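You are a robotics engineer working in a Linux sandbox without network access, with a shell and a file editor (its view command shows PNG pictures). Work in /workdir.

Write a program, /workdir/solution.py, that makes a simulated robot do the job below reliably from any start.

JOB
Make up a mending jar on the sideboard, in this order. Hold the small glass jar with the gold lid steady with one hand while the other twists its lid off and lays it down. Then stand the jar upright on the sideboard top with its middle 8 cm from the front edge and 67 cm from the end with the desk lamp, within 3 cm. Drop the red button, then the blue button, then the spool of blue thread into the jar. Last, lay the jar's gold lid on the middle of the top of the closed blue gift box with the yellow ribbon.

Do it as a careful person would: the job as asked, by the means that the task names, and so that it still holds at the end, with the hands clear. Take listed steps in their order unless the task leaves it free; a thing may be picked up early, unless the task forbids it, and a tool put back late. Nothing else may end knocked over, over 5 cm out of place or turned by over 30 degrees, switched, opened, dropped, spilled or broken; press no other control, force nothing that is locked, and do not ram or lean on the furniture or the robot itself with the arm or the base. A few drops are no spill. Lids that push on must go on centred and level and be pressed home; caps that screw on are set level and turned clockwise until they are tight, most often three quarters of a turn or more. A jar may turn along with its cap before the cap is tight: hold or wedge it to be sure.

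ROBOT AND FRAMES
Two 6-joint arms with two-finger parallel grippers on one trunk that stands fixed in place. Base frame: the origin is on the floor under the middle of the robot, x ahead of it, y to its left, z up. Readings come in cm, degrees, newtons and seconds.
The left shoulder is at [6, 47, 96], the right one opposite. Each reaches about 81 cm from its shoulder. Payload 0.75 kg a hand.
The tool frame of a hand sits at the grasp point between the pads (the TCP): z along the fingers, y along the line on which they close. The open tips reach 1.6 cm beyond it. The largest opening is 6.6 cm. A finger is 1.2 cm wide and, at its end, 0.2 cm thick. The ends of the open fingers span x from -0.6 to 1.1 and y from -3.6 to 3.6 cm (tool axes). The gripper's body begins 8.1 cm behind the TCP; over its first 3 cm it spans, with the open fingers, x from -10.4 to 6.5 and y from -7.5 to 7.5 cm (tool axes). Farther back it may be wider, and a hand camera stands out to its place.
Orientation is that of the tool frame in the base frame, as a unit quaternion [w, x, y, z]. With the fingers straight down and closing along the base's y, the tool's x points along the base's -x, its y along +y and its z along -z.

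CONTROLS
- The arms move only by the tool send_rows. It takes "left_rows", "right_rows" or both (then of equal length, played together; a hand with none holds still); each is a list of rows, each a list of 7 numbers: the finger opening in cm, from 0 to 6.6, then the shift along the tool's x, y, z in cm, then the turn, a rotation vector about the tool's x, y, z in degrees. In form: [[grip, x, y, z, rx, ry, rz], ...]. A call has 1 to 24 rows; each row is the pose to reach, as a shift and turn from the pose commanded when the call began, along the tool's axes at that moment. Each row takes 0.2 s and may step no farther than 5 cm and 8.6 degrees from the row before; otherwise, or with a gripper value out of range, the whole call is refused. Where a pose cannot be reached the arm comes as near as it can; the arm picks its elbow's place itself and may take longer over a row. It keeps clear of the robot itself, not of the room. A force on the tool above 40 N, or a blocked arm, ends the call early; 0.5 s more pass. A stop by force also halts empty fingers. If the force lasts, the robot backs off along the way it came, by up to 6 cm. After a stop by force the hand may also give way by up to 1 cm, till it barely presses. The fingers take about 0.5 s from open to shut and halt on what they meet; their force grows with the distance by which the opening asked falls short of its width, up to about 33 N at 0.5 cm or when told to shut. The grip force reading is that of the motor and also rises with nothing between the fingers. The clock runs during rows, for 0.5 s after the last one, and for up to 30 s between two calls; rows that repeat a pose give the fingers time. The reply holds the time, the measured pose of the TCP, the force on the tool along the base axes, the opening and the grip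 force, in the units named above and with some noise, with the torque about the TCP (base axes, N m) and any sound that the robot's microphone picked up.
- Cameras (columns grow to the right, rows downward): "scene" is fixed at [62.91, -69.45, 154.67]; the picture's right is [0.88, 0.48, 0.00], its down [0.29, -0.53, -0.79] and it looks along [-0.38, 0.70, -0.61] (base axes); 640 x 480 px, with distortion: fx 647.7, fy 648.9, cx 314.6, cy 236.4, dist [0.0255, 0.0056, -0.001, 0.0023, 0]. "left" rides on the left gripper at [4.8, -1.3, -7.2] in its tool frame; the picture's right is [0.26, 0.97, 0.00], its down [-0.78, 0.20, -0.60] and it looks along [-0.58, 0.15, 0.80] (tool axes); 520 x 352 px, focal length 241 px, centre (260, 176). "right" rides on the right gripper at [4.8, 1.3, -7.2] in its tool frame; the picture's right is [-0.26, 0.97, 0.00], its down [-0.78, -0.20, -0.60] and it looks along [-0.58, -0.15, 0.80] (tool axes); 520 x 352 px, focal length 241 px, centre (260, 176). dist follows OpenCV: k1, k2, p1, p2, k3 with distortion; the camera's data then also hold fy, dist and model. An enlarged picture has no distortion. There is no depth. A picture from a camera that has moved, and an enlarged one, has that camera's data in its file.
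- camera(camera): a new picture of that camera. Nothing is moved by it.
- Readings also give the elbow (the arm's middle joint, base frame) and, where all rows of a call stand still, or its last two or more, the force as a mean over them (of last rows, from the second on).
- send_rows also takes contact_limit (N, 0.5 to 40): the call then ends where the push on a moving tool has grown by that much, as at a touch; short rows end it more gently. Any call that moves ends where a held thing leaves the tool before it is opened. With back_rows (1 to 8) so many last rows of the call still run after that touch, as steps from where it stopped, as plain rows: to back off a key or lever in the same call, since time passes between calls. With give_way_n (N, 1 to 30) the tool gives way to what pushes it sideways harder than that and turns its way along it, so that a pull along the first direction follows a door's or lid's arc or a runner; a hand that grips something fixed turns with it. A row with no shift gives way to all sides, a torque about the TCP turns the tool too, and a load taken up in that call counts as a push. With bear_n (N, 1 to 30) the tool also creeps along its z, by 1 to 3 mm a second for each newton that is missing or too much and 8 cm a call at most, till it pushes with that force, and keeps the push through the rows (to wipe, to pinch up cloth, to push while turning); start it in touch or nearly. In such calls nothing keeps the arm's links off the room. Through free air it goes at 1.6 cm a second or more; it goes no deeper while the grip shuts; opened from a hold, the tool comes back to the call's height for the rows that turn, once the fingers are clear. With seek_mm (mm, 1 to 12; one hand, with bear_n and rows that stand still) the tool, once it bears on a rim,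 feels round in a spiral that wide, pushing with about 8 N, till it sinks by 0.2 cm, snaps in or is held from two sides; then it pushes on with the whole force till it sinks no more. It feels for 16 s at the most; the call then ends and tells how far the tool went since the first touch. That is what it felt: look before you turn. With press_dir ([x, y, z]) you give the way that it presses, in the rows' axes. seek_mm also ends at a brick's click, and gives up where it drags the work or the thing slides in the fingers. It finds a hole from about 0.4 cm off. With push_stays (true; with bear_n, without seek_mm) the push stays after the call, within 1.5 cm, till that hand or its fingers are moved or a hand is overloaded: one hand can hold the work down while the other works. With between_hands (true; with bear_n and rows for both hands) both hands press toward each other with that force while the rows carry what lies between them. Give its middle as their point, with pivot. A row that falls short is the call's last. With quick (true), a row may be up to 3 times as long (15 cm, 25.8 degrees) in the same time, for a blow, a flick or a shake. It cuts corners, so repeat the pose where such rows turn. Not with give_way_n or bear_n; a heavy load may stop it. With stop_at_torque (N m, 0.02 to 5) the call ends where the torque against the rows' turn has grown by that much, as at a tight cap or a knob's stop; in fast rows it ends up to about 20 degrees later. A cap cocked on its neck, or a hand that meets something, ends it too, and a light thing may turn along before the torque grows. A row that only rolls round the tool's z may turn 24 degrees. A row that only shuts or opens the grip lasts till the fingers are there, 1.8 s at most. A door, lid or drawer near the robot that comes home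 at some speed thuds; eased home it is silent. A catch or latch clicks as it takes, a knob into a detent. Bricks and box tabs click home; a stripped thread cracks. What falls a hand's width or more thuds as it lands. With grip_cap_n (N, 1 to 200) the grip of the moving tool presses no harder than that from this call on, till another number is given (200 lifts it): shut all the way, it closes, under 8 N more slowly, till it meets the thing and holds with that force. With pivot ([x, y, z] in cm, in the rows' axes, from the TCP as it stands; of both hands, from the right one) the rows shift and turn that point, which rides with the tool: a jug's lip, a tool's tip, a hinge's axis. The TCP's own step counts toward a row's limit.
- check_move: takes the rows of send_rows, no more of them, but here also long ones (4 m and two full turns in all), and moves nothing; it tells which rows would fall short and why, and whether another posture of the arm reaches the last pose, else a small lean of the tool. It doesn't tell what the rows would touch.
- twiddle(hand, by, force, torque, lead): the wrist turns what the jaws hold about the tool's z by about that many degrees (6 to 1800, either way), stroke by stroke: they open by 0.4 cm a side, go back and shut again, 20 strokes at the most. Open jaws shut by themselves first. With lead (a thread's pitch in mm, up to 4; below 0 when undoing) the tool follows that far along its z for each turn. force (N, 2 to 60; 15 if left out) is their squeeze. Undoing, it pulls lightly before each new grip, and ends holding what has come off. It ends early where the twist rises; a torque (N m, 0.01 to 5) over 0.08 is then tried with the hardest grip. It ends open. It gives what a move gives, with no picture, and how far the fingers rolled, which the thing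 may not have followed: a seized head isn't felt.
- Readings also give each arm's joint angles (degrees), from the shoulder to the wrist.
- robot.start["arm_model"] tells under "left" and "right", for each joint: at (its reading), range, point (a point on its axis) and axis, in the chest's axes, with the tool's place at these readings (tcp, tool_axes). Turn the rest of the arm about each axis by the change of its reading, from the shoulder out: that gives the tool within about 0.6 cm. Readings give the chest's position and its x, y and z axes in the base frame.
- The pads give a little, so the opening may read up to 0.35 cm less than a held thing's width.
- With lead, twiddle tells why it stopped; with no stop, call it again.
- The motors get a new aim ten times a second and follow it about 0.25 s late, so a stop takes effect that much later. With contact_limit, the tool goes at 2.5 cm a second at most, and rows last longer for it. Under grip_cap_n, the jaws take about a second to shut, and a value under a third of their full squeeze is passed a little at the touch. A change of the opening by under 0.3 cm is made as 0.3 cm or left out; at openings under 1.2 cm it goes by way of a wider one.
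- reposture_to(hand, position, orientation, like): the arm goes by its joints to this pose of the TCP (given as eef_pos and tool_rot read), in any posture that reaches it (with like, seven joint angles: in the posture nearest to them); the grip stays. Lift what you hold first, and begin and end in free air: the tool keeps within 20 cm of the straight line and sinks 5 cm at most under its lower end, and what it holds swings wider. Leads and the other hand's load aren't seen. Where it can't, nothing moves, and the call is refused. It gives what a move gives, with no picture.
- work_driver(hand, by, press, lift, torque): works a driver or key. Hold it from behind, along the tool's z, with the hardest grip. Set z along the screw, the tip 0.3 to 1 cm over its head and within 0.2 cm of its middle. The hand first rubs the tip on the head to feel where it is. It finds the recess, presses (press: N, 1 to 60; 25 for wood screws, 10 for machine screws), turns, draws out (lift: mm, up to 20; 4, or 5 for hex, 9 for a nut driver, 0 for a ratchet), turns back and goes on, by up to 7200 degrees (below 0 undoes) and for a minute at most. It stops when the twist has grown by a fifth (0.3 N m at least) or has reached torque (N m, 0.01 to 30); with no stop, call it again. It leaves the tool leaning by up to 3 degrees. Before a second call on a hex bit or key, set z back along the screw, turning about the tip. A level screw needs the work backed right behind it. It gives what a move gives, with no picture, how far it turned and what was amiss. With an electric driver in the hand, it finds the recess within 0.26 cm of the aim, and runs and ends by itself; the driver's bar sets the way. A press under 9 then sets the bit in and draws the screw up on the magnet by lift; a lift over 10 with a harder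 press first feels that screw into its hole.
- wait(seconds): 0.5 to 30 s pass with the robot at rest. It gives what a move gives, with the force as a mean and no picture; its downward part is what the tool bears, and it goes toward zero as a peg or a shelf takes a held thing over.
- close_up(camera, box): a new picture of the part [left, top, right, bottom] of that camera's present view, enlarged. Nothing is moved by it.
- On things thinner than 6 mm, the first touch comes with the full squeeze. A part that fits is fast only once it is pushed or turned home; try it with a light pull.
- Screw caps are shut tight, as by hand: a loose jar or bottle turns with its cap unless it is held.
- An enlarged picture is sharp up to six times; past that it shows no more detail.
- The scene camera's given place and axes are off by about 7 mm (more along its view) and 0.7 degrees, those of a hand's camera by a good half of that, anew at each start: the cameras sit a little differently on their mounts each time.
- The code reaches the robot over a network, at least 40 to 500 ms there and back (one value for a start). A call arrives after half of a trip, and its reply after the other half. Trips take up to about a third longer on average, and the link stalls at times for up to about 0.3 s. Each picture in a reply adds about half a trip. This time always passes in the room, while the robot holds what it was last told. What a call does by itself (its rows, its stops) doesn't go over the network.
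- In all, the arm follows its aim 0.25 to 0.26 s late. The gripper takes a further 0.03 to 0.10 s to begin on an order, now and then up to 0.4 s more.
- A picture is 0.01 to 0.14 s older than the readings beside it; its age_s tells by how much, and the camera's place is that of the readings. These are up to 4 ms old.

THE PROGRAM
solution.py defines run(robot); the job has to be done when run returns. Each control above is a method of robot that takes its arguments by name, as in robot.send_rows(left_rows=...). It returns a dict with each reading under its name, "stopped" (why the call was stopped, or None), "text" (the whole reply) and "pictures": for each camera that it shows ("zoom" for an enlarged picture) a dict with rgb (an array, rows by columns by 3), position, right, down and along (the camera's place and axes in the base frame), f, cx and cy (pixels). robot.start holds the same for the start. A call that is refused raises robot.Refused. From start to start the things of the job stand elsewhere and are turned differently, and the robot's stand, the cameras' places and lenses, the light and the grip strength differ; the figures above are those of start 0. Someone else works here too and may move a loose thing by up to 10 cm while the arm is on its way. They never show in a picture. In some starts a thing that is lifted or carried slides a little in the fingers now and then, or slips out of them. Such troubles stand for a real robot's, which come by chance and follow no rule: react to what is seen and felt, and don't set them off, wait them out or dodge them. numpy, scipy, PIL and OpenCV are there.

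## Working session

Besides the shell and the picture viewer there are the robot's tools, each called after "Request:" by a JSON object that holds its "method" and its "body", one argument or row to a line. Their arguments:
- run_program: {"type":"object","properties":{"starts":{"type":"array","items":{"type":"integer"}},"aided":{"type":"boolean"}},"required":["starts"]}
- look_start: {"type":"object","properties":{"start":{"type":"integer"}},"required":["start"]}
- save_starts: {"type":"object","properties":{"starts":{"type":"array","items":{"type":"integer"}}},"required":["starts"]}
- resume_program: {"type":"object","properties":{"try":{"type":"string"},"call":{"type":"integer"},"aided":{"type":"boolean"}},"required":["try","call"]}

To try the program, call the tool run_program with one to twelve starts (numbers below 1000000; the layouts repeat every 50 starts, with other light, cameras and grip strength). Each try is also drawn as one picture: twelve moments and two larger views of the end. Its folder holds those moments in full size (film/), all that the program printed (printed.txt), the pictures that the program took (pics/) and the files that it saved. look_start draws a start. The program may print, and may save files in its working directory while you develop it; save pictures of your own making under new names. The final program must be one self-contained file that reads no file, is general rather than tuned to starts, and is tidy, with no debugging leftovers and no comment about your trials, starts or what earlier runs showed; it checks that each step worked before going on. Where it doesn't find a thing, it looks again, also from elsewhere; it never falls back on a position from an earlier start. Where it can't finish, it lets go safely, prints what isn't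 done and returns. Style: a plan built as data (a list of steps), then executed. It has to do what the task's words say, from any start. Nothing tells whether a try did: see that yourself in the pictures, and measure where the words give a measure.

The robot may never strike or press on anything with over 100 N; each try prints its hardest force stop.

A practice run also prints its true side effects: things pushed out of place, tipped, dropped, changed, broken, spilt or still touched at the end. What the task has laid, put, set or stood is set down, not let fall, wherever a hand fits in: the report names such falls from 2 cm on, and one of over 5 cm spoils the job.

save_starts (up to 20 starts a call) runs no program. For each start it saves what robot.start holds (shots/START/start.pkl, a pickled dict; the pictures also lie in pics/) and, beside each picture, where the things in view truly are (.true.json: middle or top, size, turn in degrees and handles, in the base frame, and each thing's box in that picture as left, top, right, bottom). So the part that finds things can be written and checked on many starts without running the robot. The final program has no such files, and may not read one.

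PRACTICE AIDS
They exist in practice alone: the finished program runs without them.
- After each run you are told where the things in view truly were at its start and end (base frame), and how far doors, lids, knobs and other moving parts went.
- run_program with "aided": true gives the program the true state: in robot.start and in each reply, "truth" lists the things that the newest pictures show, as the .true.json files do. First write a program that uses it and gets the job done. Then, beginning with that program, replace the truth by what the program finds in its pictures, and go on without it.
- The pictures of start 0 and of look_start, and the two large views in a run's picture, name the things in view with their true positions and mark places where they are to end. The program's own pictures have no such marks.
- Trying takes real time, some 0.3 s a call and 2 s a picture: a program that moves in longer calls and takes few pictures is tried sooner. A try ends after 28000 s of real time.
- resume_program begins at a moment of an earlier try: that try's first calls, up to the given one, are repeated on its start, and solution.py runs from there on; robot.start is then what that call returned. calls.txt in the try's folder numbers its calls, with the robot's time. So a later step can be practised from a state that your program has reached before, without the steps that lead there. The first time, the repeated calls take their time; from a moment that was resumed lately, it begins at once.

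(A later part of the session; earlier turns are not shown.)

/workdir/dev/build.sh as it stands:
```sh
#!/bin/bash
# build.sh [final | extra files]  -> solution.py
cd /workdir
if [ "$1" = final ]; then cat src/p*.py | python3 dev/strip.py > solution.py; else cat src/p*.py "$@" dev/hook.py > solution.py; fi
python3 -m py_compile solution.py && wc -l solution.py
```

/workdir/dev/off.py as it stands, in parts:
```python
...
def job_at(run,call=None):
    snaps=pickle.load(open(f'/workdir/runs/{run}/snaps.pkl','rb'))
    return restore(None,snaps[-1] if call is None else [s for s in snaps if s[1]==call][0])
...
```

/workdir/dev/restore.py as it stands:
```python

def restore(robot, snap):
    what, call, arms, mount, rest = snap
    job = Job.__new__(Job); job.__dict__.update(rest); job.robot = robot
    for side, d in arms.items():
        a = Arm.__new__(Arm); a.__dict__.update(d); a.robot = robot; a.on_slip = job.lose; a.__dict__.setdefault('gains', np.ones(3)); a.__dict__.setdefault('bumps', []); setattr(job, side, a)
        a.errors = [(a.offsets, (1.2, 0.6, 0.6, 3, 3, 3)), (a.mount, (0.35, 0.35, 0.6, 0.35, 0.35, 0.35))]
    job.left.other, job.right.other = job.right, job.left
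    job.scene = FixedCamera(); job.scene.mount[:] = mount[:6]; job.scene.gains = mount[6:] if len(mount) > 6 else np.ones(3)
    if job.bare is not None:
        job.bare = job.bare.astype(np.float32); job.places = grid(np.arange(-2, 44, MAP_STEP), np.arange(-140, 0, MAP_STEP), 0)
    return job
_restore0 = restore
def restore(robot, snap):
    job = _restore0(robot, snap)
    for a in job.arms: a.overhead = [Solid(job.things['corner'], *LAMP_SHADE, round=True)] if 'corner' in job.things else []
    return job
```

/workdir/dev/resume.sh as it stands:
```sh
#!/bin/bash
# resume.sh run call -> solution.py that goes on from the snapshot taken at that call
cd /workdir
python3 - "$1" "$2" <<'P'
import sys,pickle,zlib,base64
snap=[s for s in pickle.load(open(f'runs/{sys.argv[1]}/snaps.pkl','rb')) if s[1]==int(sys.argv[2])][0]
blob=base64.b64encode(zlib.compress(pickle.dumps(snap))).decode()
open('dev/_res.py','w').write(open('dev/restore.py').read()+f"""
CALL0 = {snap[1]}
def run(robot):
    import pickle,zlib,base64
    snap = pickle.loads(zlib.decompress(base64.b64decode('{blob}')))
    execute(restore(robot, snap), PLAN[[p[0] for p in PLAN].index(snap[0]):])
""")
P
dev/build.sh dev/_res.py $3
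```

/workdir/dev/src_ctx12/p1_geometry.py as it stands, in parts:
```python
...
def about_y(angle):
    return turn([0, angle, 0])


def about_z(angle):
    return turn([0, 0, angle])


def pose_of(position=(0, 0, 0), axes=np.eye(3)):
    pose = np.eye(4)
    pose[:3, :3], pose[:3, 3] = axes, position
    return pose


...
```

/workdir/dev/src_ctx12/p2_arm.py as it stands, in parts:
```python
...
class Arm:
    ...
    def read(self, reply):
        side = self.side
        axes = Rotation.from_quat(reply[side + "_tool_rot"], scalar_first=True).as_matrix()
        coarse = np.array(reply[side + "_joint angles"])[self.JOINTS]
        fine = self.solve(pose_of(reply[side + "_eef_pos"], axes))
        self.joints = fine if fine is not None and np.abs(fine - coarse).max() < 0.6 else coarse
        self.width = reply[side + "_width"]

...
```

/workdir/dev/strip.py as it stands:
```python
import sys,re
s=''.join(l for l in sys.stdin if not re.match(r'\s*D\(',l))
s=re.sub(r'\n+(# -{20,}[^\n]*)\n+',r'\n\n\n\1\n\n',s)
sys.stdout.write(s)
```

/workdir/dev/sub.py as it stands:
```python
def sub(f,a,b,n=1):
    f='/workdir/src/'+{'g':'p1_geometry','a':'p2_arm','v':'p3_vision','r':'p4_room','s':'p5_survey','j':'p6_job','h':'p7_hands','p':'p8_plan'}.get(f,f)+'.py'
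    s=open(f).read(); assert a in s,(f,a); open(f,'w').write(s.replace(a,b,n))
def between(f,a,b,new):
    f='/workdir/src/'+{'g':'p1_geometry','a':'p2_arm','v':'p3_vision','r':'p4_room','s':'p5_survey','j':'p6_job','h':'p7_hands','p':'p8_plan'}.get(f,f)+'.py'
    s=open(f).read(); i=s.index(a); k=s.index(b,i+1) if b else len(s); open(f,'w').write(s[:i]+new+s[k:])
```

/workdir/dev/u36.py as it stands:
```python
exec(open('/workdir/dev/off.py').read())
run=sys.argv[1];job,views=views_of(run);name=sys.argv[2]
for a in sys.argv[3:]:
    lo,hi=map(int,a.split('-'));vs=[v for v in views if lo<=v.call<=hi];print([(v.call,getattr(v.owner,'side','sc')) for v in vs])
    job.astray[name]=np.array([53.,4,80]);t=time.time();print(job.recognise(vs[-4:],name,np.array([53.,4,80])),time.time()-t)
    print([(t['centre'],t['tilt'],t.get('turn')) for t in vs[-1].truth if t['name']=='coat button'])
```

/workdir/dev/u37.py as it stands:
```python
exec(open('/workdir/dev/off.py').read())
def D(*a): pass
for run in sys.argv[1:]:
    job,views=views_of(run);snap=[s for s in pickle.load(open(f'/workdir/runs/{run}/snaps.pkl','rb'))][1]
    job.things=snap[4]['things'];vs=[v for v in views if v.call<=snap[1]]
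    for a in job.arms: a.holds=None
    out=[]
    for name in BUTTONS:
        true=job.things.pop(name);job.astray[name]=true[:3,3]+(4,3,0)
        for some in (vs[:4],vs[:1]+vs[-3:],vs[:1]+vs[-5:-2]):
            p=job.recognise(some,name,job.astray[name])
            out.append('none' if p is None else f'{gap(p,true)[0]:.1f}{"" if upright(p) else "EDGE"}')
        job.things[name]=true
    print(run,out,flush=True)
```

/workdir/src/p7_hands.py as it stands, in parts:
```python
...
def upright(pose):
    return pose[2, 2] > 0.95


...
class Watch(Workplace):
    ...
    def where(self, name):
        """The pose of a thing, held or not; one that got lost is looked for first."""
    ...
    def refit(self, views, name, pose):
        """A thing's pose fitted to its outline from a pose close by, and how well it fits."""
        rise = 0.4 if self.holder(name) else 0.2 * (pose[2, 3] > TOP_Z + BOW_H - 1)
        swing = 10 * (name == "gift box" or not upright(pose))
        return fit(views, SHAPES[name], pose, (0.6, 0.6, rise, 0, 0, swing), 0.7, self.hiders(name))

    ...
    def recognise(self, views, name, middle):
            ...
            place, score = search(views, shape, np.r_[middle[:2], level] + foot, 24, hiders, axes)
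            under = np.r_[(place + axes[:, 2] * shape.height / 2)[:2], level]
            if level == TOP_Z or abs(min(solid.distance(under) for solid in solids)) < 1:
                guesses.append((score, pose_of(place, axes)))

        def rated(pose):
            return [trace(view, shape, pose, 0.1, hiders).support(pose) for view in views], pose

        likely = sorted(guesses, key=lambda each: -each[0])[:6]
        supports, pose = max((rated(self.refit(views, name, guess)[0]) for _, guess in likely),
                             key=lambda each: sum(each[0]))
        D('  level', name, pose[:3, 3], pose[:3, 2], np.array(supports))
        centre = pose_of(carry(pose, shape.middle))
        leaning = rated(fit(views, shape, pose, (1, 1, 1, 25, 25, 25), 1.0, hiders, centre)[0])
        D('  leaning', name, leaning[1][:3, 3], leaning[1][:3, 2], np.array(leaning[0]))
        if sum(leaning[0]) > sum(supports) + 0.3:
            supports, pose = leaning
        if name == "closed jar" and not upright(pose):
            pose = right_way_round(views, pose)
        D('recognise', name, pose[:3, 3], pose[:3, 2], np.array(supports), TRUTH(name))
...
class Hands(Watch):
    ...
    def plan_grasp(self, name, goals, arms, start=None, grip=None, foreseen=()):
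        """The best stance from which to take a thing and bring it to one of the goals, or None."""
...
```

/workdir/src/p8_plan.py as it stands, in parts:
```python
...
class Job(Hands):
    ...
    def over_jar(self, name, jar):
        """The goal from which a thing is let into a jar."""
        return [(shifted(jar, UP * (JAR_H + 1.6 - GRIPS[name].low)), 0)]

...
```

```bash
cd /workdir && cat > dev/e1.py <<'E'
exec(open('dev/sub.py').read())
sub('h','''        likely = sorted(guesses, key=lambda each: -each[0])[:6]
        supports, pose = max((rated(self.refit(views, name, guess)[0]) for _, guess in likely),
                             key=lambda each: sum(each[0]))
''','''        guesses = [guess for _, guess in sorted(guesses, key=lambda each: -each[0])]
        likely = [guess for rank, guess in enumerate(guesses) if rank < 6 or upright(guess)]
        supports, pose = max((rated(self.refit(views, name, guess)[0]) for guess in likely),
                             key=lambda each: sum(each[0]) + 0.2 * upright(each[1]))
''')
E
python3 dev/e1.py; python3 dev/u37.py $(ls runs | grep -E "^053" | head -5) & python3 dev/u37.py $(ls runs | grep -E "^053" | tail -5); wait;  python3 dev/u36.py 058_start191 "red button" 229-245 260-273 | grep recog
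```

```text
053_start35 ['0.0', '0.0', '0.0', '0.0', '0.0', '0.0']
053_start30 ['0.0', '0.0', '0.0', '0.0', '0.0', '0.0']
053_start36 ['0.0', '0.0', '0.0', '0.1', '0.0', '0.0']
053_start31 ['0.1', '0.0', '0.0', '0.0', '0.0', '0.0']
053_start37 ['0.1', '0.0', '0.0', '0.1', '0.0', '0.0']
053_start32 ['none', '0.0', '0.0', '0.1', '0.0', '0.0']
053_start38 ['0.0', '0.1', '0.1', '0.1', '0.0', '0.0']
053_start33 ['0.0', '0.0', '0.0', '0.1', '0.2', '0.0']
053_start39 ['0.1', '0.1', '0.1', '0.1', '0.0', '0.0']
053_start34 ['0.0', '0.0', '0.0', '0.1', '0.0', '0.0']
recognise red button [55.14  4.24 81.36] [ 0.99 -0.1   0.  ] [0.33 0.   1.   1.  ] 
recognise red button [55.15  4.26 81.36] [ 0.99 -0.11  0.  ] [0.2 0.  1.  1. ] 
```

```bash
cd /workdir && dev/resume.sh 058_start191 219
```

```text
2223 solution.py
```

Request:
{"method": "resume_program", "body": {
  "try": "058_start191",
  "call": 219,
  "aided": true
}}

```text
start 191: the program ran to its end; ended at 474 s after 37 calls; force stops 0; side effects: none; picture: runs/062_start191/film.png
truly, at the start (base frame, cm): small honey jar middle [50.0, 8.0, 95.5], turned -90.0 degrees; coat button middle [60.0, 4.3, 80.2], turned 27.0 degrees; jar small top [50.0, 8.0, 92.7], turned -90.0 degrees; coat button middle [35.7, -5.4, 80.2], turned -150.0 degrees; thread spool middle [49.0, -14.1, 82.1], turned 169.0 degrees; small honey jar lid middle [50.0, 8.0, 98.2], turned -90.0 degrees; gift box lid middle [50.0, 8.0, 89.7], turned -90.0 degrees; twenty pence till key middle [46.0, -45.8, 93.4], slid to -0.0 (shut 0.0, open 0.4); fifty pence till key middle [46.0, -51.4, 93.4], slid to -0.0 (shut 0.0, open 0.4); one pound fifty till key middle [46.0, -57.0, 93.4], slid to -0.0 (shut 0.0, open 0.4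); clear till key middle [46.0, -62.6, 93.4], slid to -0.0 (shut 0.0, open 0.4); shop till middle [53.0, -57.0, 90.2], turned -90.0 degrees; till drawer middle [47.6, -57.0, 83.2], slid to 0.0 (shut 0.0, open 15.0); coin middle [39.0, -33.0, 80.1], turned -90.0 degrees; gift box middle [50.0, 8.0, 84.8], turned -90.0 degrees; coin middle [41.0, -29.0, 80.1], turned -90.0 degrees
truly, at the end (base frame, cm): small honey jar middle [43.2, -5.8, 83.2], turned -119.0 degrees; sideboard top top [54.8, -9.0, 80.0], turned -90.0 degrees; coat button middle [55.2, -0.4, 81.4], turned 78.0 degrees; jar small top [43.2, -5.8, 80.4], turned -119.0 degrees; coat button middle [35.7, -5.4, 80.2], turned -150.0 degrees; thread spool middle [49.0, -14.1, 82.1], turned 169.0 degrees; small honey jar lid middle [47.6, -26.4, 80.8], turned 130.0 degrees; gift box lid middle [50.2, 7.6, 89.7], turned -89.0 degrees; twenty pence till key middle [46.0, -45.8, 93.4], slid to -0.0 (shut 0.0, open 0.4); coin middle [39.0, -33.0, 80.1], turned -90.0 degrees; fifty pence till key middle [46.0, -51.4, 93.4], slid to -0.0 (shut 0.0, open 0.4); coin middle [39.0, -25.0, 80.1], turned -90.0 degrees; coin middle [41.0, -29.0, 80.1], turned -90.0 degrees; coin middle [41.0, -21.0, 80.1], turned -90.0 degrees; one pound fifty till key middle [46.0, -57.0, 93.4], slid to -0.0 (shut 0.0, open 0.4)
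truly, parts that move: twenty pence till key slides from 0 (shut) to 4 (open) mm: -0 at the start, -0 to -0 on the way, -0 at the end; fifty pence till key slides from 0 (shut) to 4 (open) mm: -0 at the start, -0 to -0 on the way, -0 at the end; one pound fifty till key slides from 0 (shut) to 4 (open) mm: -0 at the start, -0 to -0 on the way, -0 at the end; clear till key slides from 0 (shut) to 4 (open) mm: -0 at the start, -0 to -0 on the way, -0 at the end; till drawer slides from 0 (shut) to 150 (open) mm: 0 at the start, 0 to 0 on the way, 0 at the end; cash box key turns from 0 (shut) to 90 (open) degrees: 0 at the start, 0 to 0 on the way, 0 at the end; cash box lid turns from 0 (shut) to 105 (open) degrees: -0 at the start, -0 to -0 on the way, -0 at the end; top sideboard drawer slides from 0 (shut) to 308 (open) mm: 0 at the start, 0 to 0 on the way, 0 at the end
drop the red button into the jar: no hand can get at the red button
drop the red button into the jar: no hand can get at the red button
drop the red button into the jar: no hand can get at the red button
drop the red button into the jar: no hand can get at the red button
drop the red button into the jar: no hand can get at the red button
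drop the red button into the jar: no hand can get at the red button
drop the red button into the jar: no hand can get at the red button
drop the red button into the jar: no hand can get at the red button
drop the red button into the jar: no hand can get at the red button
Not done: drop the red button into the jar; drop the blue button into the jar; drop the spool into the jar; push the gift box back, if it had to make way; lay the lid on the gift box; draw the hands clear
```

```bash
cd /workdir && grep -v -E "settle|^travel|in jar|spot jar" runs/062_start191/dbg.txt | cut -c1-190 | head -70
```

```text
== drop the red button into the jar 219
  level red button [55.13  4.25 81.36] [ 0.99 -0.1   0.  ] [1.   0.33 0.   1.  ]
  leaning red button [55.2   4.22 81.2 ] [ 1.   -0.08 -0.06] [0.92 0.33 0.   1.  ]
recognise red button [55.13  4.25 81.36] [ 0.99 -0.1   0.  ] [1.   0.33 0.   1.  ] [([55.6, 4.2], 79.8, 90), ([35.7, -5.4], 80.0, 0)]
TROUBLE no hand can get at the red button 23
== drop the red button into the jar 242
TROUBLE no hand can get at the red button 23
== drop the red button into the jar 242
push plan 4 1.4333732346747354 1.0094643687251617 -inf -inf
TROUBLE no hand can get at the red button 23
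== drop the red button into the jar 242
push plan 4 1.4333732346747354 1.0094643687251617 -inf -inf
TROUBLE no hand can get at the red button 23
== drop the red button into the jar 242
push plan 4 1.4333732346747354 1.0094643687251617 -inf -inf
TROUBLE no hand can get at the red button 23
== drop the red button into the jar 242
push plan 4 1.4333732346747354 1.0094643687251617 -inf -inf
TROUBLE no hand can get at the red button 23
== drop the red button into the jar 242
push plan 4 1.4333732346747354 1.0094643687251617 -inf -inf
TROUBLE no hand can get at the red button 23
== drop the red button into the jar 242
push plan 4 1.4333732346747354 1.0094643687251617 -inf -inf
TROUBLE no hand can get at the red button 23
== drop the red button into the jar 242
push plan 4 1.4333732346747354 1.0094643687251617 -inf -inf
TROUBLE no hand can get at the red button 23
pushed -6.202793910563099 [50.12  7.91 80.  ] [50.22  7.48 80.  ] [0.   0.   0.47] 0.8309859154929577 [([50.2, 7.7], 80.0, 0)]
cpu 233 calls 37
```

```bash
cd /workdir && dev/build.sh && cat > dev/u38.py <<'E'
exec(open('/workdir/dev/off.py').read())
job=job_at('058_start191',131);n='red button';goals=job.over_jar(n,job.where('jar'))
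for p in [(38,-16),(36,8),(55,25)]:
  for yaw in (0,45,90,135):
    job.things[n]=pose_of((*p,80))@pose_of(axes=about_z(yaw))@pose_of((-.25,0,1.4),about_y(90))
    s=job.plan_grasp(n,goals,job.arms);print(p,yaw,s and (s.arm.side,round(s.room,1),round(s.cost,1),s.pose[:3,2]))
E
python3 dev/u38.py
```

```text
2200 solution.py
(38, -16) 0 ('right', np.float64(1.8), np.float64(1.2), array([-0.56,  0.07, -0.83]))
(38, -16) 45 ('right', np.float64(1.0), np.float64(1.3), array([-0.5 , -0.29, -0.82]))
(38, -16) 90 ('left', np.float64(1.5), np.float64(1.2), array([ 0.27, -0.62, -0.74]))
(38, -16) 135 ('right', np.float64(1.9), np.float64(1.0), array([ 0.47, -0.47, -0.74]))
(36, 8) 0 None
(36, 8) 45 None
(36, 8) 90 ('left', np.float64(1.3), np.float64(1.4), array([ 0.2 , -0.62, -0.76]))
(36, 8) 135 ('left', np.float64(2.7), np.float64(1.3), array([ 0.55, -0.24, -0.8 ]))
(55, 25) 0 None
(55, 25) 45 None
(55, 25) 90 None
(55, 25) 135 ('left', np.float64(1.8), np.float64(1.3), array([ 0.45, -0.34, -0.83]))
```

Request:
{"method": "run_program", "body": {
  "starts": [191,241,291,264,463,38],
  "aided": true
}}

```text
start 191: the program ran to its end; ended at 540 s after 344 calls; force stops 0; side effects: none; picture: runs/063_start191/film.png
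truly, at the start (base frame, cm): small honey jar middle [50.0, 8.0, 95.5], turned -90.0 degrees; coat button middle [60.0, 4.3, 80.2], turned 27.0 degrees; jar small top [50.0, 8.0, 92.7], turned -90.0 degrees; coat button middle [35.7, -5.4, 80.2], turned -150.0 degrees; thread spool middle [49.0, -14.1, 82.1], turned 169.0 degrees; small honey jar lid middle [50.0, 8.0, 98.2], turned -90.0 degrees; gift box lid middle [50.0, 8.0, 89.7], turned -90.0 degrees; twenty pence till key middle [46.0, -45.8, 93.4], slid to -0.0 (shut 0.0, open 0.4); fifty pence till key middle [46.0, -51.4, 93.4], slid to -0.0 (shut 0.0, open 0.4); one pound fifty till key middle [46.0, -57.0, 93.4], slid to -0.0 (shut 0.0, open 0.4); clear till key middle [46.0, -62.6, 93.4], slid to -0.0 (shut 0.0, open 0.4); shop till middle [53.0, -57.0, 90.2], turned -90.0 degrees; till drawer middle [47.6, -57.0, 83.2], slid to 0.0 (shut 0.0, open 15.0); coin middle [39.0, -33.0, 80.1], turned -90.0 degrees; gift box middle [50.0, 8.0, 84.8], turned -90.0 degrees; coin middle [41.0, -29.0, 80.1], turned -90.0 degrees
truly, at the end (base frame, cm): small honey jar middle [43.2, -6.0, 83.2], turned -118.0 degrees; sideboard top top [54.8, -9.0, 80.0], turned -90.0 degrees; coat button middle [43.2, -5.9, 80.6], turned 29.0 degrees; jar small top [43.2, -6.0, 80.4], turned -118.0 degrees; coat button middle [43.9, -6.3, 81.1], turned -138.0 degrees; thread spool middle [43.6, -5.8, 83.5], turned -139.0 degrees; small honey jar lid middle [50.5, 7.9, 92.9], turned -118.0 degrees; gift box lid middle [50.2, 7.9, 89.7], turned -90.0 degrees; twenty pence till key middle [46.0, -45.8, 93.4], slid to -0.0 (shut 0.0, open 0.4); coin middle [39.0, -33.0, 80.1], turned -90.0 degrees; fifty pence till key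 middle [46.0, -51.4, 93.4], slid to -0.0 (shut 0.0, open 0.4); coin middle [39.0, -25.0, 80.1], turned -90.0 degrees; coin middle [41.0, -29.0, 80.1], turned -90.0 degrees; coin middle [41.0, -21.0, 80.1], turned -90.0 degrees; one pound fifty till key middle [46.0, -57.0, 93.4], slid to -0.0 (shut 0.0, open 0.4)
truly, parts that move: twenty pence till key slides from 0 (shut) to 4 (open) mm: -0 at the start, -0 to -0 on the way, -0 at the end; fifty pence till key slides from 0 (shut) to 4 (open) mm: -0 at the start, -0 to -0 on the way, -0 at the end; one pound fifty till key slides from 0 (shut) to 4 (open) mm: -0 at the start, -0 to -0 on the way, -0 at the end; clear till key slides from 0 (shut) to 4 (open) mm: -0 at the start, -0 to -0 on the way, -0 at the end; till drawer slides from 0 (shut) to 150 (open) mm: 0 at the start, 0 to 0 on the way, 0 at the end; desk lamp switch slides from 0 (shut) to 2 (open) mm: -0 at the start, -0 to -0 on the way, -0 at the end; cash box key turns from 0 (shut) to 90 (open) degrees: 0 at the start, 0 to 0 on the way, 0 at the end; cash box lid turns from 0 (shut) to 105 (open) degrees: -0 at the start, -0 to -0 on the way, -0 at the end
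drop the red button into the jar: no hand can get at the red button
drop the red button into the jar: no hand can get at the red button
drop the red button into the jar: no hand can get at the red button

start 241: the program ran to its end; ended at 801 s after 538 calls; force stops 0; side effects: none; picture: runs/063_start241/film.png
truly, at the start (base frame, cm): small honey jar middle [50.0, 8.0, 95.5], turned -90.0 degrees; coat button middle [60.0, 4.3, 80.2], turned 27.0 degrees; jar small top [50.0, 8.0, 92.7], turned -90.0 degrees; coat button middle [35.7, -5.4, 80.2], turned -150.0 degrees; thread spool middle [49.0, -14.1, 82.1], turned 169.0 degrees; small honey jar lid middle [50.0, 8.0, 98.2], turned -90.0 degrees; gift box lid middle [50.0, 8.0, 89.7], turned -90.0 degrees; twenty pence till key middle [46.0, -45.8, 93.4], slid to -0.0 (shut 0.0, open 0.4); fifty pence till key middle [46.0, -51.4, 93.4], slid to -0.0 (shut 0.0, open 0.4); one pound fifty till key middle [46.0, -57.0, 93.4], slid to -0.0 (shut 0.0, open 0.4); clear till key middle [46.0, -62.6, 93.4], slid to -0.0 (shut 0.0, open 0.4); cash till key middle [46.0, -68.2, 93.4], slid to -0.0 (shut 0.0, open 0.4); shop till middle [53.0, -57.0, 90.2], turned -90.0 degrees; till drawer middle [47.6, -57.0, 83.2], slid to 0.0 (shut 0.0, open 15.0); coin middle [39.0, -33.0, 80.1], turned -90.0 degrees; coin middle [41.0, -29.0, 80.1], turned -90.0 degrees
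truly, at the end (base frame, cm): small honey jar middle [42.8, -6.0, 83.2], turned -110.0 degrees; sideboard top top [54.8, -9.0, 80.0], turned -90.0 degrees; coat button middle [42.9, -6.0, 80.6], turned 27.0 degrees; jar small top [42.8, -6.0, 80.4], turned -110.0 degrees; coat button middle [43.3, -5.6, 81.1], turned -141.0 degrees; thread spool middle [43.2, -5.6, 83.5], turned 172.0 degrees; small honey jar lid middle [50.1, 7.9, 92.9], turned -120.0 degrees; gift box lid middle [50.1, 7.7, 89.7], turned -90.0 degrees; twenty pence till key middle [46.0, -45.8, 93.4], slid to -0.0 (shut 0.0, open 0.4); coin middle [39.0, -33.0, 80.1], turned -90.0 degrees; fifty pence till key middle [46.0, -51.4, 93.4], slid to -0.0 (shut 0.0, open 0.4); coin middle [39.0, -25.0, 80.1], turned -90.0 degrees; coin middle [41.0, -29.0, 80.1], turned -90.0 degrees; coin middle [41.0, -21.0, 80.1], turned -90.0 degrees; one pound fifty till key middle [46.0, -57.0, 93.4], slid to -0.0 (shut 0.0, open 0.4)
truly, parts that move: twenty pence till key slides from 0 (shut) to 4 (open) mm: -0 at the start, -0 to -0 on the way, -0 at the end; fifty pence till key slides from 0 (shut) to 4 (open) mm: -0 at the start, -0 to -0 on the way, -0 at the end; one pound fifty till key slides from 0 (shut) to 4 (open) mm: -0 at the start, -0 to -0 on the way, -0 at the end; clear till key slides from 0 (shut) to 4 (open) mm: -0 at the start, -0 to -0 on the way, -0 at the end; cash till key slides from 0 (shut) to 4 (open) mm: -0 at the start, -0 to -0 on the way, -0 at the end; till drawer slides from 0 (shut) to 150 (open) mm: 0 at the start, 0 to 0 on the way, 0 at the end; desk lamp switch slides from 0 (shut) to 2 (open) mm: -0 at the start, -0 to -0 on the way, -0 at the end; cash box key turns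 from 0 (shut) to 90 (open) degrees: 0 at the start, 0 to 0 on the way, 0 at the end
drop the red button into the jar: no hand can get at the red button
drop the red button into the jar: no hand can get at the red button
drop the red button into the jar: the red button is not where it was
drop the red button into the jar: the red button is not where it was
drop the spool into the jar: the spool is not where it was

start 291: the program ran to its end; ended at 763 s after 422 calls; force stops 0; side effects: none; picture: runs/063_start291/film.png
truly, at the start (base frame, cm): small honey jar middle [50.0, 8.0, 95.5], turned -90.0 degrees; coat button middle [60.0, 4.3, 80.2], turned 27.0 degrees; jar small top [50.0, 8.0, 92.7], turned -90.0 degrees; coat button middle [35.7, -5.4, 80.2], turned -150.0 degrees; thread spool middle [49.0, -14.1, 82.1], turned 169.0 degrees; small honey jar lid middle [50.0, 8.0, 98.2], turned -90.0 degrees; gift box lid middle [50.0, 8.0, 89.7], turned -90.0 degrees; twenty pence till key middle [46.0, -45.8, 93.4], slid to -0.0 (shut 0.0, open 0.4); fifty pence till key middle [46.0, -51.4, 93.4], slid to -0.0 (shut 0.0, open 0.4); one pound fifty till key middle [46.0, -57.0, 93.4], slid to -0.0 (shut 0.0, open 0.4); clear till key middle [46.0, -62.6, 93.4], slid to -0.0 (shut 0.0, open 0.4); shop till middle [53.0, -57.0, 90.2], turned -90.0 degrees; till drawer middle [47.6, -57.0, 83.2], slid to 0.0 (shut 0.0, open 15.0); coin middle [39.0, -33.0, 80.1], turned -90.0 degrees; coin middle [41.0, -29.0, 80.1], turned -90.0 degrees; gift box middle [50.0, 8.0, 84.8], turned -90.0 degrees
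truly, at the end (base frame, cm): small honey jar middle [42.9, -6.4, 83.2], turned -122.0 degrees; sideboard top top [54.8, -9.0, 80.0], turned -90.0 degrees; coat button middle [43.1, -6.3, 80.6], turned 31.0 degrees; jar small top [42.9, -6.4, 80.4], turned -122.0 degrees; coat button middle [42.0, -6.4, 81.1], turned -129.0 degrees; thread spool middle [43.0, -6.3, 83.5], turned -140.0 degrees; small honey jar lid middle [50.5, 7.6, 92.9], turned -122.0 degrees; gift box lid middle [50.2, 7.7, 89.7], turned -90.0 degrees; twenty pence till key middle [46.0, -45.8, 93.4], slid to -0.0 (shut 0.0, open 0.4); coin middle [39.0, -33.0, 80.1], turned -90.0 degrees; fifty pence till key middle [46.0, -51.4, 93.4], slid to -0.0 (shut 0.0, open 0.4); coin middle [39.0, -25.0, 80.1], turned -90.0 degrees; coin middle [41.0, -29.0, 80.1], turned -90.0 degrees; coin middle [41.0, -21.0, 80.1], turned -90.0 degrees; one pound fifty till key middle [46.0, -57.0, 93.4], slid to -0.0 (shut 0.0, open 0.4)
truly, parts that move: twenty pence till key slides from 0 (shut) to 4 (open) mm: -0 at the start, -0 to -0 on the way, -0 at the end; fifty pence till key slides from 0 (shut) to 4 (open) mm: -0 at the start, -0 to -0 on the way, -0 at the end; one pound fifty till key slides from 0 (shut) to 4 (open) mm: -0 at the start, -0 to -0 on the way, -0 at the end; clear till key slides from 0 (shut) to 4 (open) mm: -0 at the start, -0 to -0 on the way, -0 at the end; till drawer slides from 0 (shut) to 150 (open) mm: 0 at the start, 0 to 0 on the way, 0 at the end; desk lamp switch slides from 0 (shut) to 2 (open) mm: -0 at the start, -0 to -0 on the way, -0 at the end; cash box key turns from 0 (shut) to 90 (open) degrees: 0 at the start, 0 to 0 on the way, 0 at the end; cash box lid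 turns from 0 (shut) to 105 (open) degrees: -0 at the start, -0 to -0 on the way, -0 at the end
drop the red button into the jar: no hand can get at the red button
drop the red button into the jar: no hand can get at the red button
drop the red button into the jar: no hand can get at the red button

start 264: the program ran to its end; ended at 1692 s after 788 calls; force stops 0; side effects: coat button is still touched; coat button was dropped, not set down; picture: runs/063_start264/film.png
truly, at the start (base frame, cm): small honey jar middle [45.0, 13.0, 95.5], turned -90.0 degrees; sideboard top top [49.8, -4.0, 80.0], turned -90.0 degrees; coat button middle [55.0, 8.8, 80.2], turned -142.0 degrees; jar small top [45.0, 13.0, 92.7], turned -90.0 degrees; coat button middle [31.7, -14.2, 80.2], turned 97.0 degrees; thread spool middle [36.0, -8.1, 82.1], turned 66.0 degrees; small honey jar lid middle [45.0, 13.0, 98.2], turned -90.0 degrees; gift box lid middle [45.0, 13.0, 89.7], turned -90.0 degrees; fifty pence till key middle [41.0, -46.4, 93.4], slid to -0.0 (shut 0.0, open 0.4); one pound fifty till key middle [41.0, -52.0, 93.4], slid to -0.0 (shut 0.0, open 0.4); twenty pence till key middle [41.0, -40.8, 93.4], slid to -0.0 (shut 0.0, open 0.4); clear till key middle [41.0, -57.6, 93.4], slid to -0.0 (shut 0.0, open 0.4); cash till key middle [41.0, -63.2, 93.4], slid to -0.0 (shut 0.0, open 0.4); shop till middle [48.0, -52.0, 90.2], turned -90.0 degrees; till drawer middle [42.6, -52.0, 83.2], slid to 0.0 (shut 0.0, open 15.0); gift box middle [45.0, 13.0, 84.8], turned -90.0 degrees
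truly, at the end (base frame, cm): small honey jar middle [37.0, -1.1, 83.2], turned -61.0 degrees; sideboard top top [49.8, -4.0, 80.0], turned -90.0 degrees; jar small top [37.0, -1.1, 80.4], turned -61.0 degrees; coat button middle [31.7, -14.2, 80.2], turned 97.0 degrees; thread spool middle [36.0, -8.1, 82.1], turned 66.0 degrees; small honey jar lid middle [42.7, -21.2, 80.8], turned 179.0 degrees; gift box lid middle [45.1, 12.9, 89.7], turned -90.0 degrees; twenty pence till key middle [41.0, -40.8, 93.4], slid to -0.0 (shut 0.0, open 0.4); fifty pence till key middle [41.0, -46.4, 93.4], slid to -0.0 (shut 0.0, open 0.4); one pound fifty till key middle [41.0, -52.0, 93.4], slid to -0.0 (shut 0.0, open 0.4); coin middle [34.0, -28.0, 80.1], turned -90.0 degrees; coin middle [36.0, -24.0, 80.1], turned -90.0 degrees; coin middle [34.0, -20.0, 80.1], turned -90.0 degrees; coin middle [36.0, -16.0, 80.1], turned -90.0 degrees
truly, parts that move: fifty pence till key slides from 0 (shut) to 4 (open) mm: -0 at the start, -0 to -0 on the way, -0 at the end; one pound fifty till key slides from 0 (shut) to 4 (open) mm: -0 at the start, -0 to -0 on the way, -0 at the end; twenty pence till key slides from 0 (shut) to 4 (open) mm: -0 at the start, -0 to -0 on the way, -0 at the end; clear till key slides from 0 (shut) to 4 (open) mm: -0 at the start, -0 to -0 on the way, -0 at the end; cash till key slides from 0 (shut) to 4 (open) mm: -0 at the start, -0 to -0 on the way, -0 at the end; till drawer slides from 0 (shut) to 150 (open) mm: 0 at the start, 0 to 0 on the way, 0 at the end; desk lamp switch slides from 0 (shut) to 2 (open) mm: -0 at the start, -0 to -0 on the way, -0 at the end; cash box key turns from 0 (shut) to 90 (open) degrees: 0 at the start, 0 to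 0 on the way, 0 at the end
drop the red button into the jar: the red button is not where it was
drop the red button into the jar: the red button is nowhere to be seen
drop the red button into the jar: the red button is nowhere to be seen
drop the red button into the jar: the red button is nowhere to be seen
drop the red button into the jar: the red button is nowhere to be seen
drop the red button into the jar: the red button is nowhere to be seen
drop the red button into the jar: the red button is nowhere to be seen
drop the red button into the jar: the red button is nowhere to be seen
drop the red button into the jar: the red button is nowhere to be seen
Not done: drop the red button into the jar; drop the blue button into the jar; drop the spool into the jar; push the gift box back, if it had to make way; lay the lid on the gift box; draw the hands clear

start 463: the program ran to its end; ended at 507 s after 276 calls; force stops 0; side effects: none; picture: runs/063_start463/film.png
truly, at the start (base frame, cm): small honey jar middle [40.0, 8.0, 95.5], turned -90.0 degrees; sideboard top top [44.8, -9.0, 80.0], turned -90.0 degrees; coat button middle [51.2, 3.9, 80.2], turned -180.0 degrees; jar small top [40.0, 8.0, 92.7], turned -90.0 degrees; coat button middle [36.1, -13.2, 80.2], turned 41.0 degrees; thread spool middle [26.0, -13.6, 82.1], turned 66.0 degrees; small honey jar lid middle [40.0, 8.0, 98.2], turned -90.0 degrees; gift box lid middle [40.0, 8.0, 89.7], turned -90.0 degrees; twenty pence till key middle [36.0, -45.8, 93.4], slid to -0.0 (shut 0.0, open 0.4); fifty pence till key middle [36.0, -51.4, 93.4], slid to -0.0 (shut 0.0, open 0.4); one pound fifty till key middle [36.0, -57.0, 93.4], slid to -0.0 (shut 0.0, open 0.4); clear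 till key middle [36.0, -62.6, 93.4], slid to -0.0 (shut 0.0, open 0.4); cash till key middle [36.0, -68.2, 93.4], slid to -0.0 (shut 0.0, open 0.4); shop till middle [43.0, -57.0, 90.2], turned -90.0 degrees; till drawer middle [37.6, -57.0, 83.2], slid to 0.0 (shut 0.0, open 15.0); gift box middle [40.0, 8.0, 84.8], turned -90.0 degrees
truly, at the end (base frame, cm): small honey jar middle [31.9, -6.1, 83.2], turned -108.0 degrees; sideboard top top [44.8, -9.0, 80.0], turned -90.0 degrees; coat button middle [32.1, -6.0, 80.6], turned -169.0 degrees; jar small top [31.9, -6.1, 80.4], turned -108.0 degrees; coat button middle [32.4, -6.4, 81.1], turned 37.0 degrees; thread spool middle [31.9, -5.6, 83.5], turned 56.0 degrees; small honey jar lid middle [40.1, 8.1, 92.9], turned -129.0 degrees; gift box lid middle [40.0, 8.0, 89.7], turned -90.0 degrees; twenty pence till key middle [36.0, -45.8, 93.4], slid to -0.0 (shut 0.0, open 0.4); fifty pence till key middle [36.0, -51.4, 93.4], slid to -0.0 (shut 0.0, open 0.4); coin middle [29.0, -33.0, 80.1], turned -90.0 degrees; coin middle [29.0, -25.0, 80.1], turned -90.0 degrees; coin middle [31.0, -29.0, 80.1], turned -90.0 degrees; coin middle [31.0, -21.0, 80.1], turned -90.0 degrees; desk lamp middle [44.7, 49.6, 102.8], turned -93.0 degrees; cash box key middle [43.9, -18.1, 83.6], turned to 0.0 degrees (shut 0.0, open 90.0)
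truly, parts that move: twenty pence till key slides from 0 (shut) to 4 (open) mm: -0 at the start, -0 to -0 on the way, -0 at the end; fifty pence till key slides from 0 (shut) to 4 (open) mm: -0 at the start, -0 to -0 on the way, -0 at the end; one pound fifty till key slides from 0 (shut) to 4 (open) mm: -0 at the start, -0 to -0 on the way, -0 at the end; clear till key slides from 0 (shut) to 4 (open) mm: -0 at the start, -0 to -0 on the way, -0 at the end; cash till key slides from 0 (shut) to 4 (open) mm: -0 at the start, -0 to -0 on the way, -0 at the end; till drawer slides from 0 (shut) to 150 (open) mm: 0 at the start, 0 to 0 on the way, 0 at the end; cash box key turns from 0 (shut) to 90 (open) degrees: 0 at the start, 0 to 0 on the way, 0 at the end; desk lamp switch slides from 0 (shut) to 2 (open) mm: -0 at the start, -0 to -0 on the way, -0 at the end

start 38: the program ran to its end; ended at 576 s after 316 calls; force stops 0; side effects: none; picture: runs/063_start38/film.png
truly, at the start (base frame, cm): small honey jar middle [45.0, 18.0, 95.5], turned -90.0 degrees; coat button middle [55.9, 11.6, 80.2], turned 38.0 degrees; jar small top [45.0, 18.0, 92.7], turned -90.0 degrees; coat button middle [34.0, -4.4, 80.2], turned 164.0 degrees; thread spool middle [30.0, 0.6, 82.1], turned 165.0 degrees; small honey jar lid middle [45.0, 18.0, 98.2], turned -90.0 degrees; gift box lid middle [45.0, 18.0, 89.7], turned -90.0 degrees; one pound fifty till key middle [41.0, -47.0, 93.4], slid to -0.0 (shut 0.0, open 0.4); clear till key middle [41.0, -52.6, 93.4], slid to -0.0 (shut 0.0, open 0.4); fifty pence till key middle [41.0, -41.4, 93.4], slid to -0.0 (shut 0.0, open 0.4); cash till key middle [41.0, -58.2, 93.4], slid to -0.0 (shut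 0.0, open 0.4); twenty pence till key middle [41.0, -35.8, 93.4], slid to -0.0 (shut 0.0, open 0.4); shop till middle [48.0, -47.0, 90.2], turned -90.0 degrees; till drawer middle [42.6, -47.0, 83.2], slid to 0.0 (shut 0.0, open 15.0); gift box middle [45.0, 18.0, 84.8], turned -90.0 degrees; coin middle [34.0, -23.0, 80.1], turned -90.0 degrees
truly, at the end (base frame, cm): small honey jar middle [37.1, 3.6, 83.2], turned -104.0 degrees; sideboard top top [49.8, 1.0, 80.0], turned -90.0 degrees; coat button middle [37.2, 3.4, 80.6], turned 18.0 degrees; jar small top [37.1, 3.6, 80.4], turned -104.0 degrees; coat button middle [37.7, 4.4, 81.1], turned 155.0 degrees; thread spool middle [37.3, 3.6, 83.5], turned 156.0 degrees; small honey jar lid middle [45.2, 17.7, 92.9], turned 92.0 degrees; gift box lid middle [45.0, 17.9, 89.7], turned -90.0 degrees; twenty pence till key middle [41.0, -35.8, 93.4], slid to -0.0 (shut 0.0, open 0.4); fifty pence till key middle [41.0, -41.4, 93.4], slid to -0.0 (shut 0.0, open 0.4); one pound fifty till key middle [41.0, -47.0, 93.4], slid to -0.0 (shut 0.0, open 0.4); clear till key middle [41.0, -52.6, 93.4], slid to -0.0 (shut 0.0, open 0.4); coin middle [34.0, -23.0, 80.1], turned -90.0 degrees; coin middle [36.0, -19.0, 80.1], turned -90.0 degrees; coin middle [34.0, -15.0, 80.1], turned -90.0 degrees; till drawer middle [42.6, -47.0, 83.2], slid to 0.0 (shut 0.0, open 15.0)
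truly, parts that move: one pound fifty till key slides from 0 (shut) to 4 (open) mm: -0 at the start, -0 to -0 on the way, -0 at the end; clear till key slides from 0 (shut) to 4 (open) mm: -0 at the start, -0 to -0 on the way, -0 at the end; fifty pence till key slides from 0 (shut) to 4 (open) mm: -0 at the start, -0 to -0 on the way, -0 at the end; cash till key slides from 0 (shut) to 4 (open) mm: -0 at the start, -0 to -0 on the way, -0 at the end; twenty pence till key slides from 0 (shut) to 4 (open) mm: -0 at the start, -0 to -0 on the way, -0 at the end; till drawer slides from 0 (shut) to 150 (open) mm: 0 at the start, 0 to 0 on the way, 0 at the end; desk lamp switch slides from 0 (shut) to 2 (open) mm: -0 at the start, -0 to -0 on the way, -0 at the end; cash box key turns from 0 (shut) to 90 (open) degrees: 0 at the start, 0 to 0 on the way, 0 at the end
```

```bash
cd /workdir; awk '/drop the red/{f=1} f' runs/063_start264/dbg.txt | grep -v -E "settle" | cut -c1-190 | head -24; tail -1 runs/063_start*/dbg.txt | grep cpu; grep -h -E "wiped|clings red" runs/063_start{191,241,291,463,38}/dbg.txt | cut -c1-100
```

```text
== drop the red button into the jar 137
touch plan ('left', array([-0.24, -0.75, -0.62]), np.float64(0.3473924921895071), np.float64(1.1390430848655013)) -inf
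drag 1 [ 2.03 10.94  0.  ]
travel right [ 16.31 -32.27 113.98] 1 1.2 [ 55. -31. 103.   0. 108.  -0.]
travel left [57.02 14.48 85.9 ] 2 -0.3 [ 17.  61.  42.  54.  82. 147.]
spot red button [55.43  8.86 80.  ] [0.31 0.29 0.  ] 0.8 [([55.0, 8.8], 80.0, 0), ([31.7, -14.2], 80.0, 0)]
spot red button [55.45  8.81 80.  ] [ 0.02 -0.04  0.  ] 0.48 [([55.0, 8.8], 80.0, 0), ([31.7, -14.2], 80.0, 0)]
   touch 0.35 [ 0.26 -0.02 -0.05]
wiped [ 0.04  2.82 -0.27] [ 2.03 10.94  0.  ]
wiped [ 1.29  5.8  -0.21] [ 2.03 10.94  0.  ]
wiped [ 1.54  8.51 -0.02] [ 2.03 10.94  0.  ]
wiped [ 2.02 11.    0.05] [ 2.03 10.94  0.  ]
clings red button 0.0 0.0 0.0 1.77
spot red button [55.51  9.19 80.  ] [ -2.23 -10.5    0.  ] 0.94 [([55.0, 8.9], 80.0, 0)]
touch plan ('left', array([-0.23, -0.66, -0.71]), np.float64(0.6809179253698314), np.float64(1.1514032697547492)) -inf
drag 1 [2.62 8.31 0.  ]
travel left [57.27 15.03 86.03] 1 0.0 [ 17.  61.  43.  53.  81. 151.]
spot red button [55.38  8.88 80.  ] [-0.13 -0.3   0.  ] 0.8 [([55.0, 8.9], 80.0, 0)]
spot red button [55.39  8.88 80.  ] [0.01 0.   0.  ] 0.56 [([55.0, 8.9], 80.0, 0), ([31.7, -14.2], 80.0, 0)]
   touch 0.35 [-0.01 -0.05 -0.16]
   touch 0.75 [ 0.   -0.05 -0.19]
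wiped [0.27 1.39 0.02] [2.62 8.31 0.  ]
wiped [ 1.91  5.97 -0.05] [2.62 8.31 0.  ]
wiped [ 2.08  7.27 -0.09] [2.62 8.31 0.  ]
wiped [-1.63 -1.49 -0.03] [-1.55 -1.44  0.  ]
clings red button 0.62 0.58 0.46 0.81
wiped [-1.67 -2.11 -0.03] [-1.51 -2.31  0.  ]
clings red button 0.65 0.62 0.85 1.05
wiped [-2.05 -1.86 -0.03] [-2.34 -2.12  0.  ]
wiped [-2.28 -2.09 -0.03] [-2.34 -2.12  0.  ]
clings red button 0.48 0.48 0.69 0.81
clings red button 0.78 0.77 0.44 1.57
clings red button 0.72 0.67 0.53 1.66
wiped [-0.68 -0.64 -0.05] [-0.7  -0.64  0.  ]
clings red button 0.73 0.73 0.17 1.56
wiped [-0.82 -0.75 -0.18] [-0.91 -0.77  0.  ]
clings red button 0.73 0.75 0.21 1.22
clings red button 0.55 0.55 0.64 1.14
wiped [-1.4  -1.29 -0.15] [-1.44 -1.22  0.  ]
clings red button 0.62 0.6 0.56 1.07
wiped [-0.6  -0.48 -0.2 ] [-0.81 -0.35  0.  ]
clings red button 0.63 0.62 0.65 0.95
wiped [-0.42 -0.23 -0.03] [-0.61 -0.18  0.  ]
clings red button 0.65 0.63 0.31 0.85
wiped [-1.71 -1.8  -0.01] [-1.85 -2.45  0.  ]
wiped [-1.98 -2.28  0.03] [-1.85 -2.45  0.  ]
clings red button 0.65 0.65 0.39 0.97
wiped [ 0.21  2.04 -0.02] [1.66 8.71 0.  ]
wiped [1.05 5.84 0.02] [1.66 8.71 0.  ]
wiped [1.64 8.65 0.01] [1.66 8.71 0.  ]
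clings red button 0.72 0.73 0.26 0.78
wiped [-0.27  2.55 -0.17] [-0.03 14.79  0.  ]
wiped [-0.09  5.95 -0.16] [-0.03 14.79  0.  ]
wiped [-0.11  9.06 -0.16] [-0.03 14.79  0.  ]
wiped [-0.03 11.76 -0.13] [-0.03 14.79  0.  ]
wiped [-0.08 14.72 -0.16] [-0.03 14.79  0.  ]
clings red button 0.26 0.22 1.06 2.14tail: option used in invalid context -- 1
```

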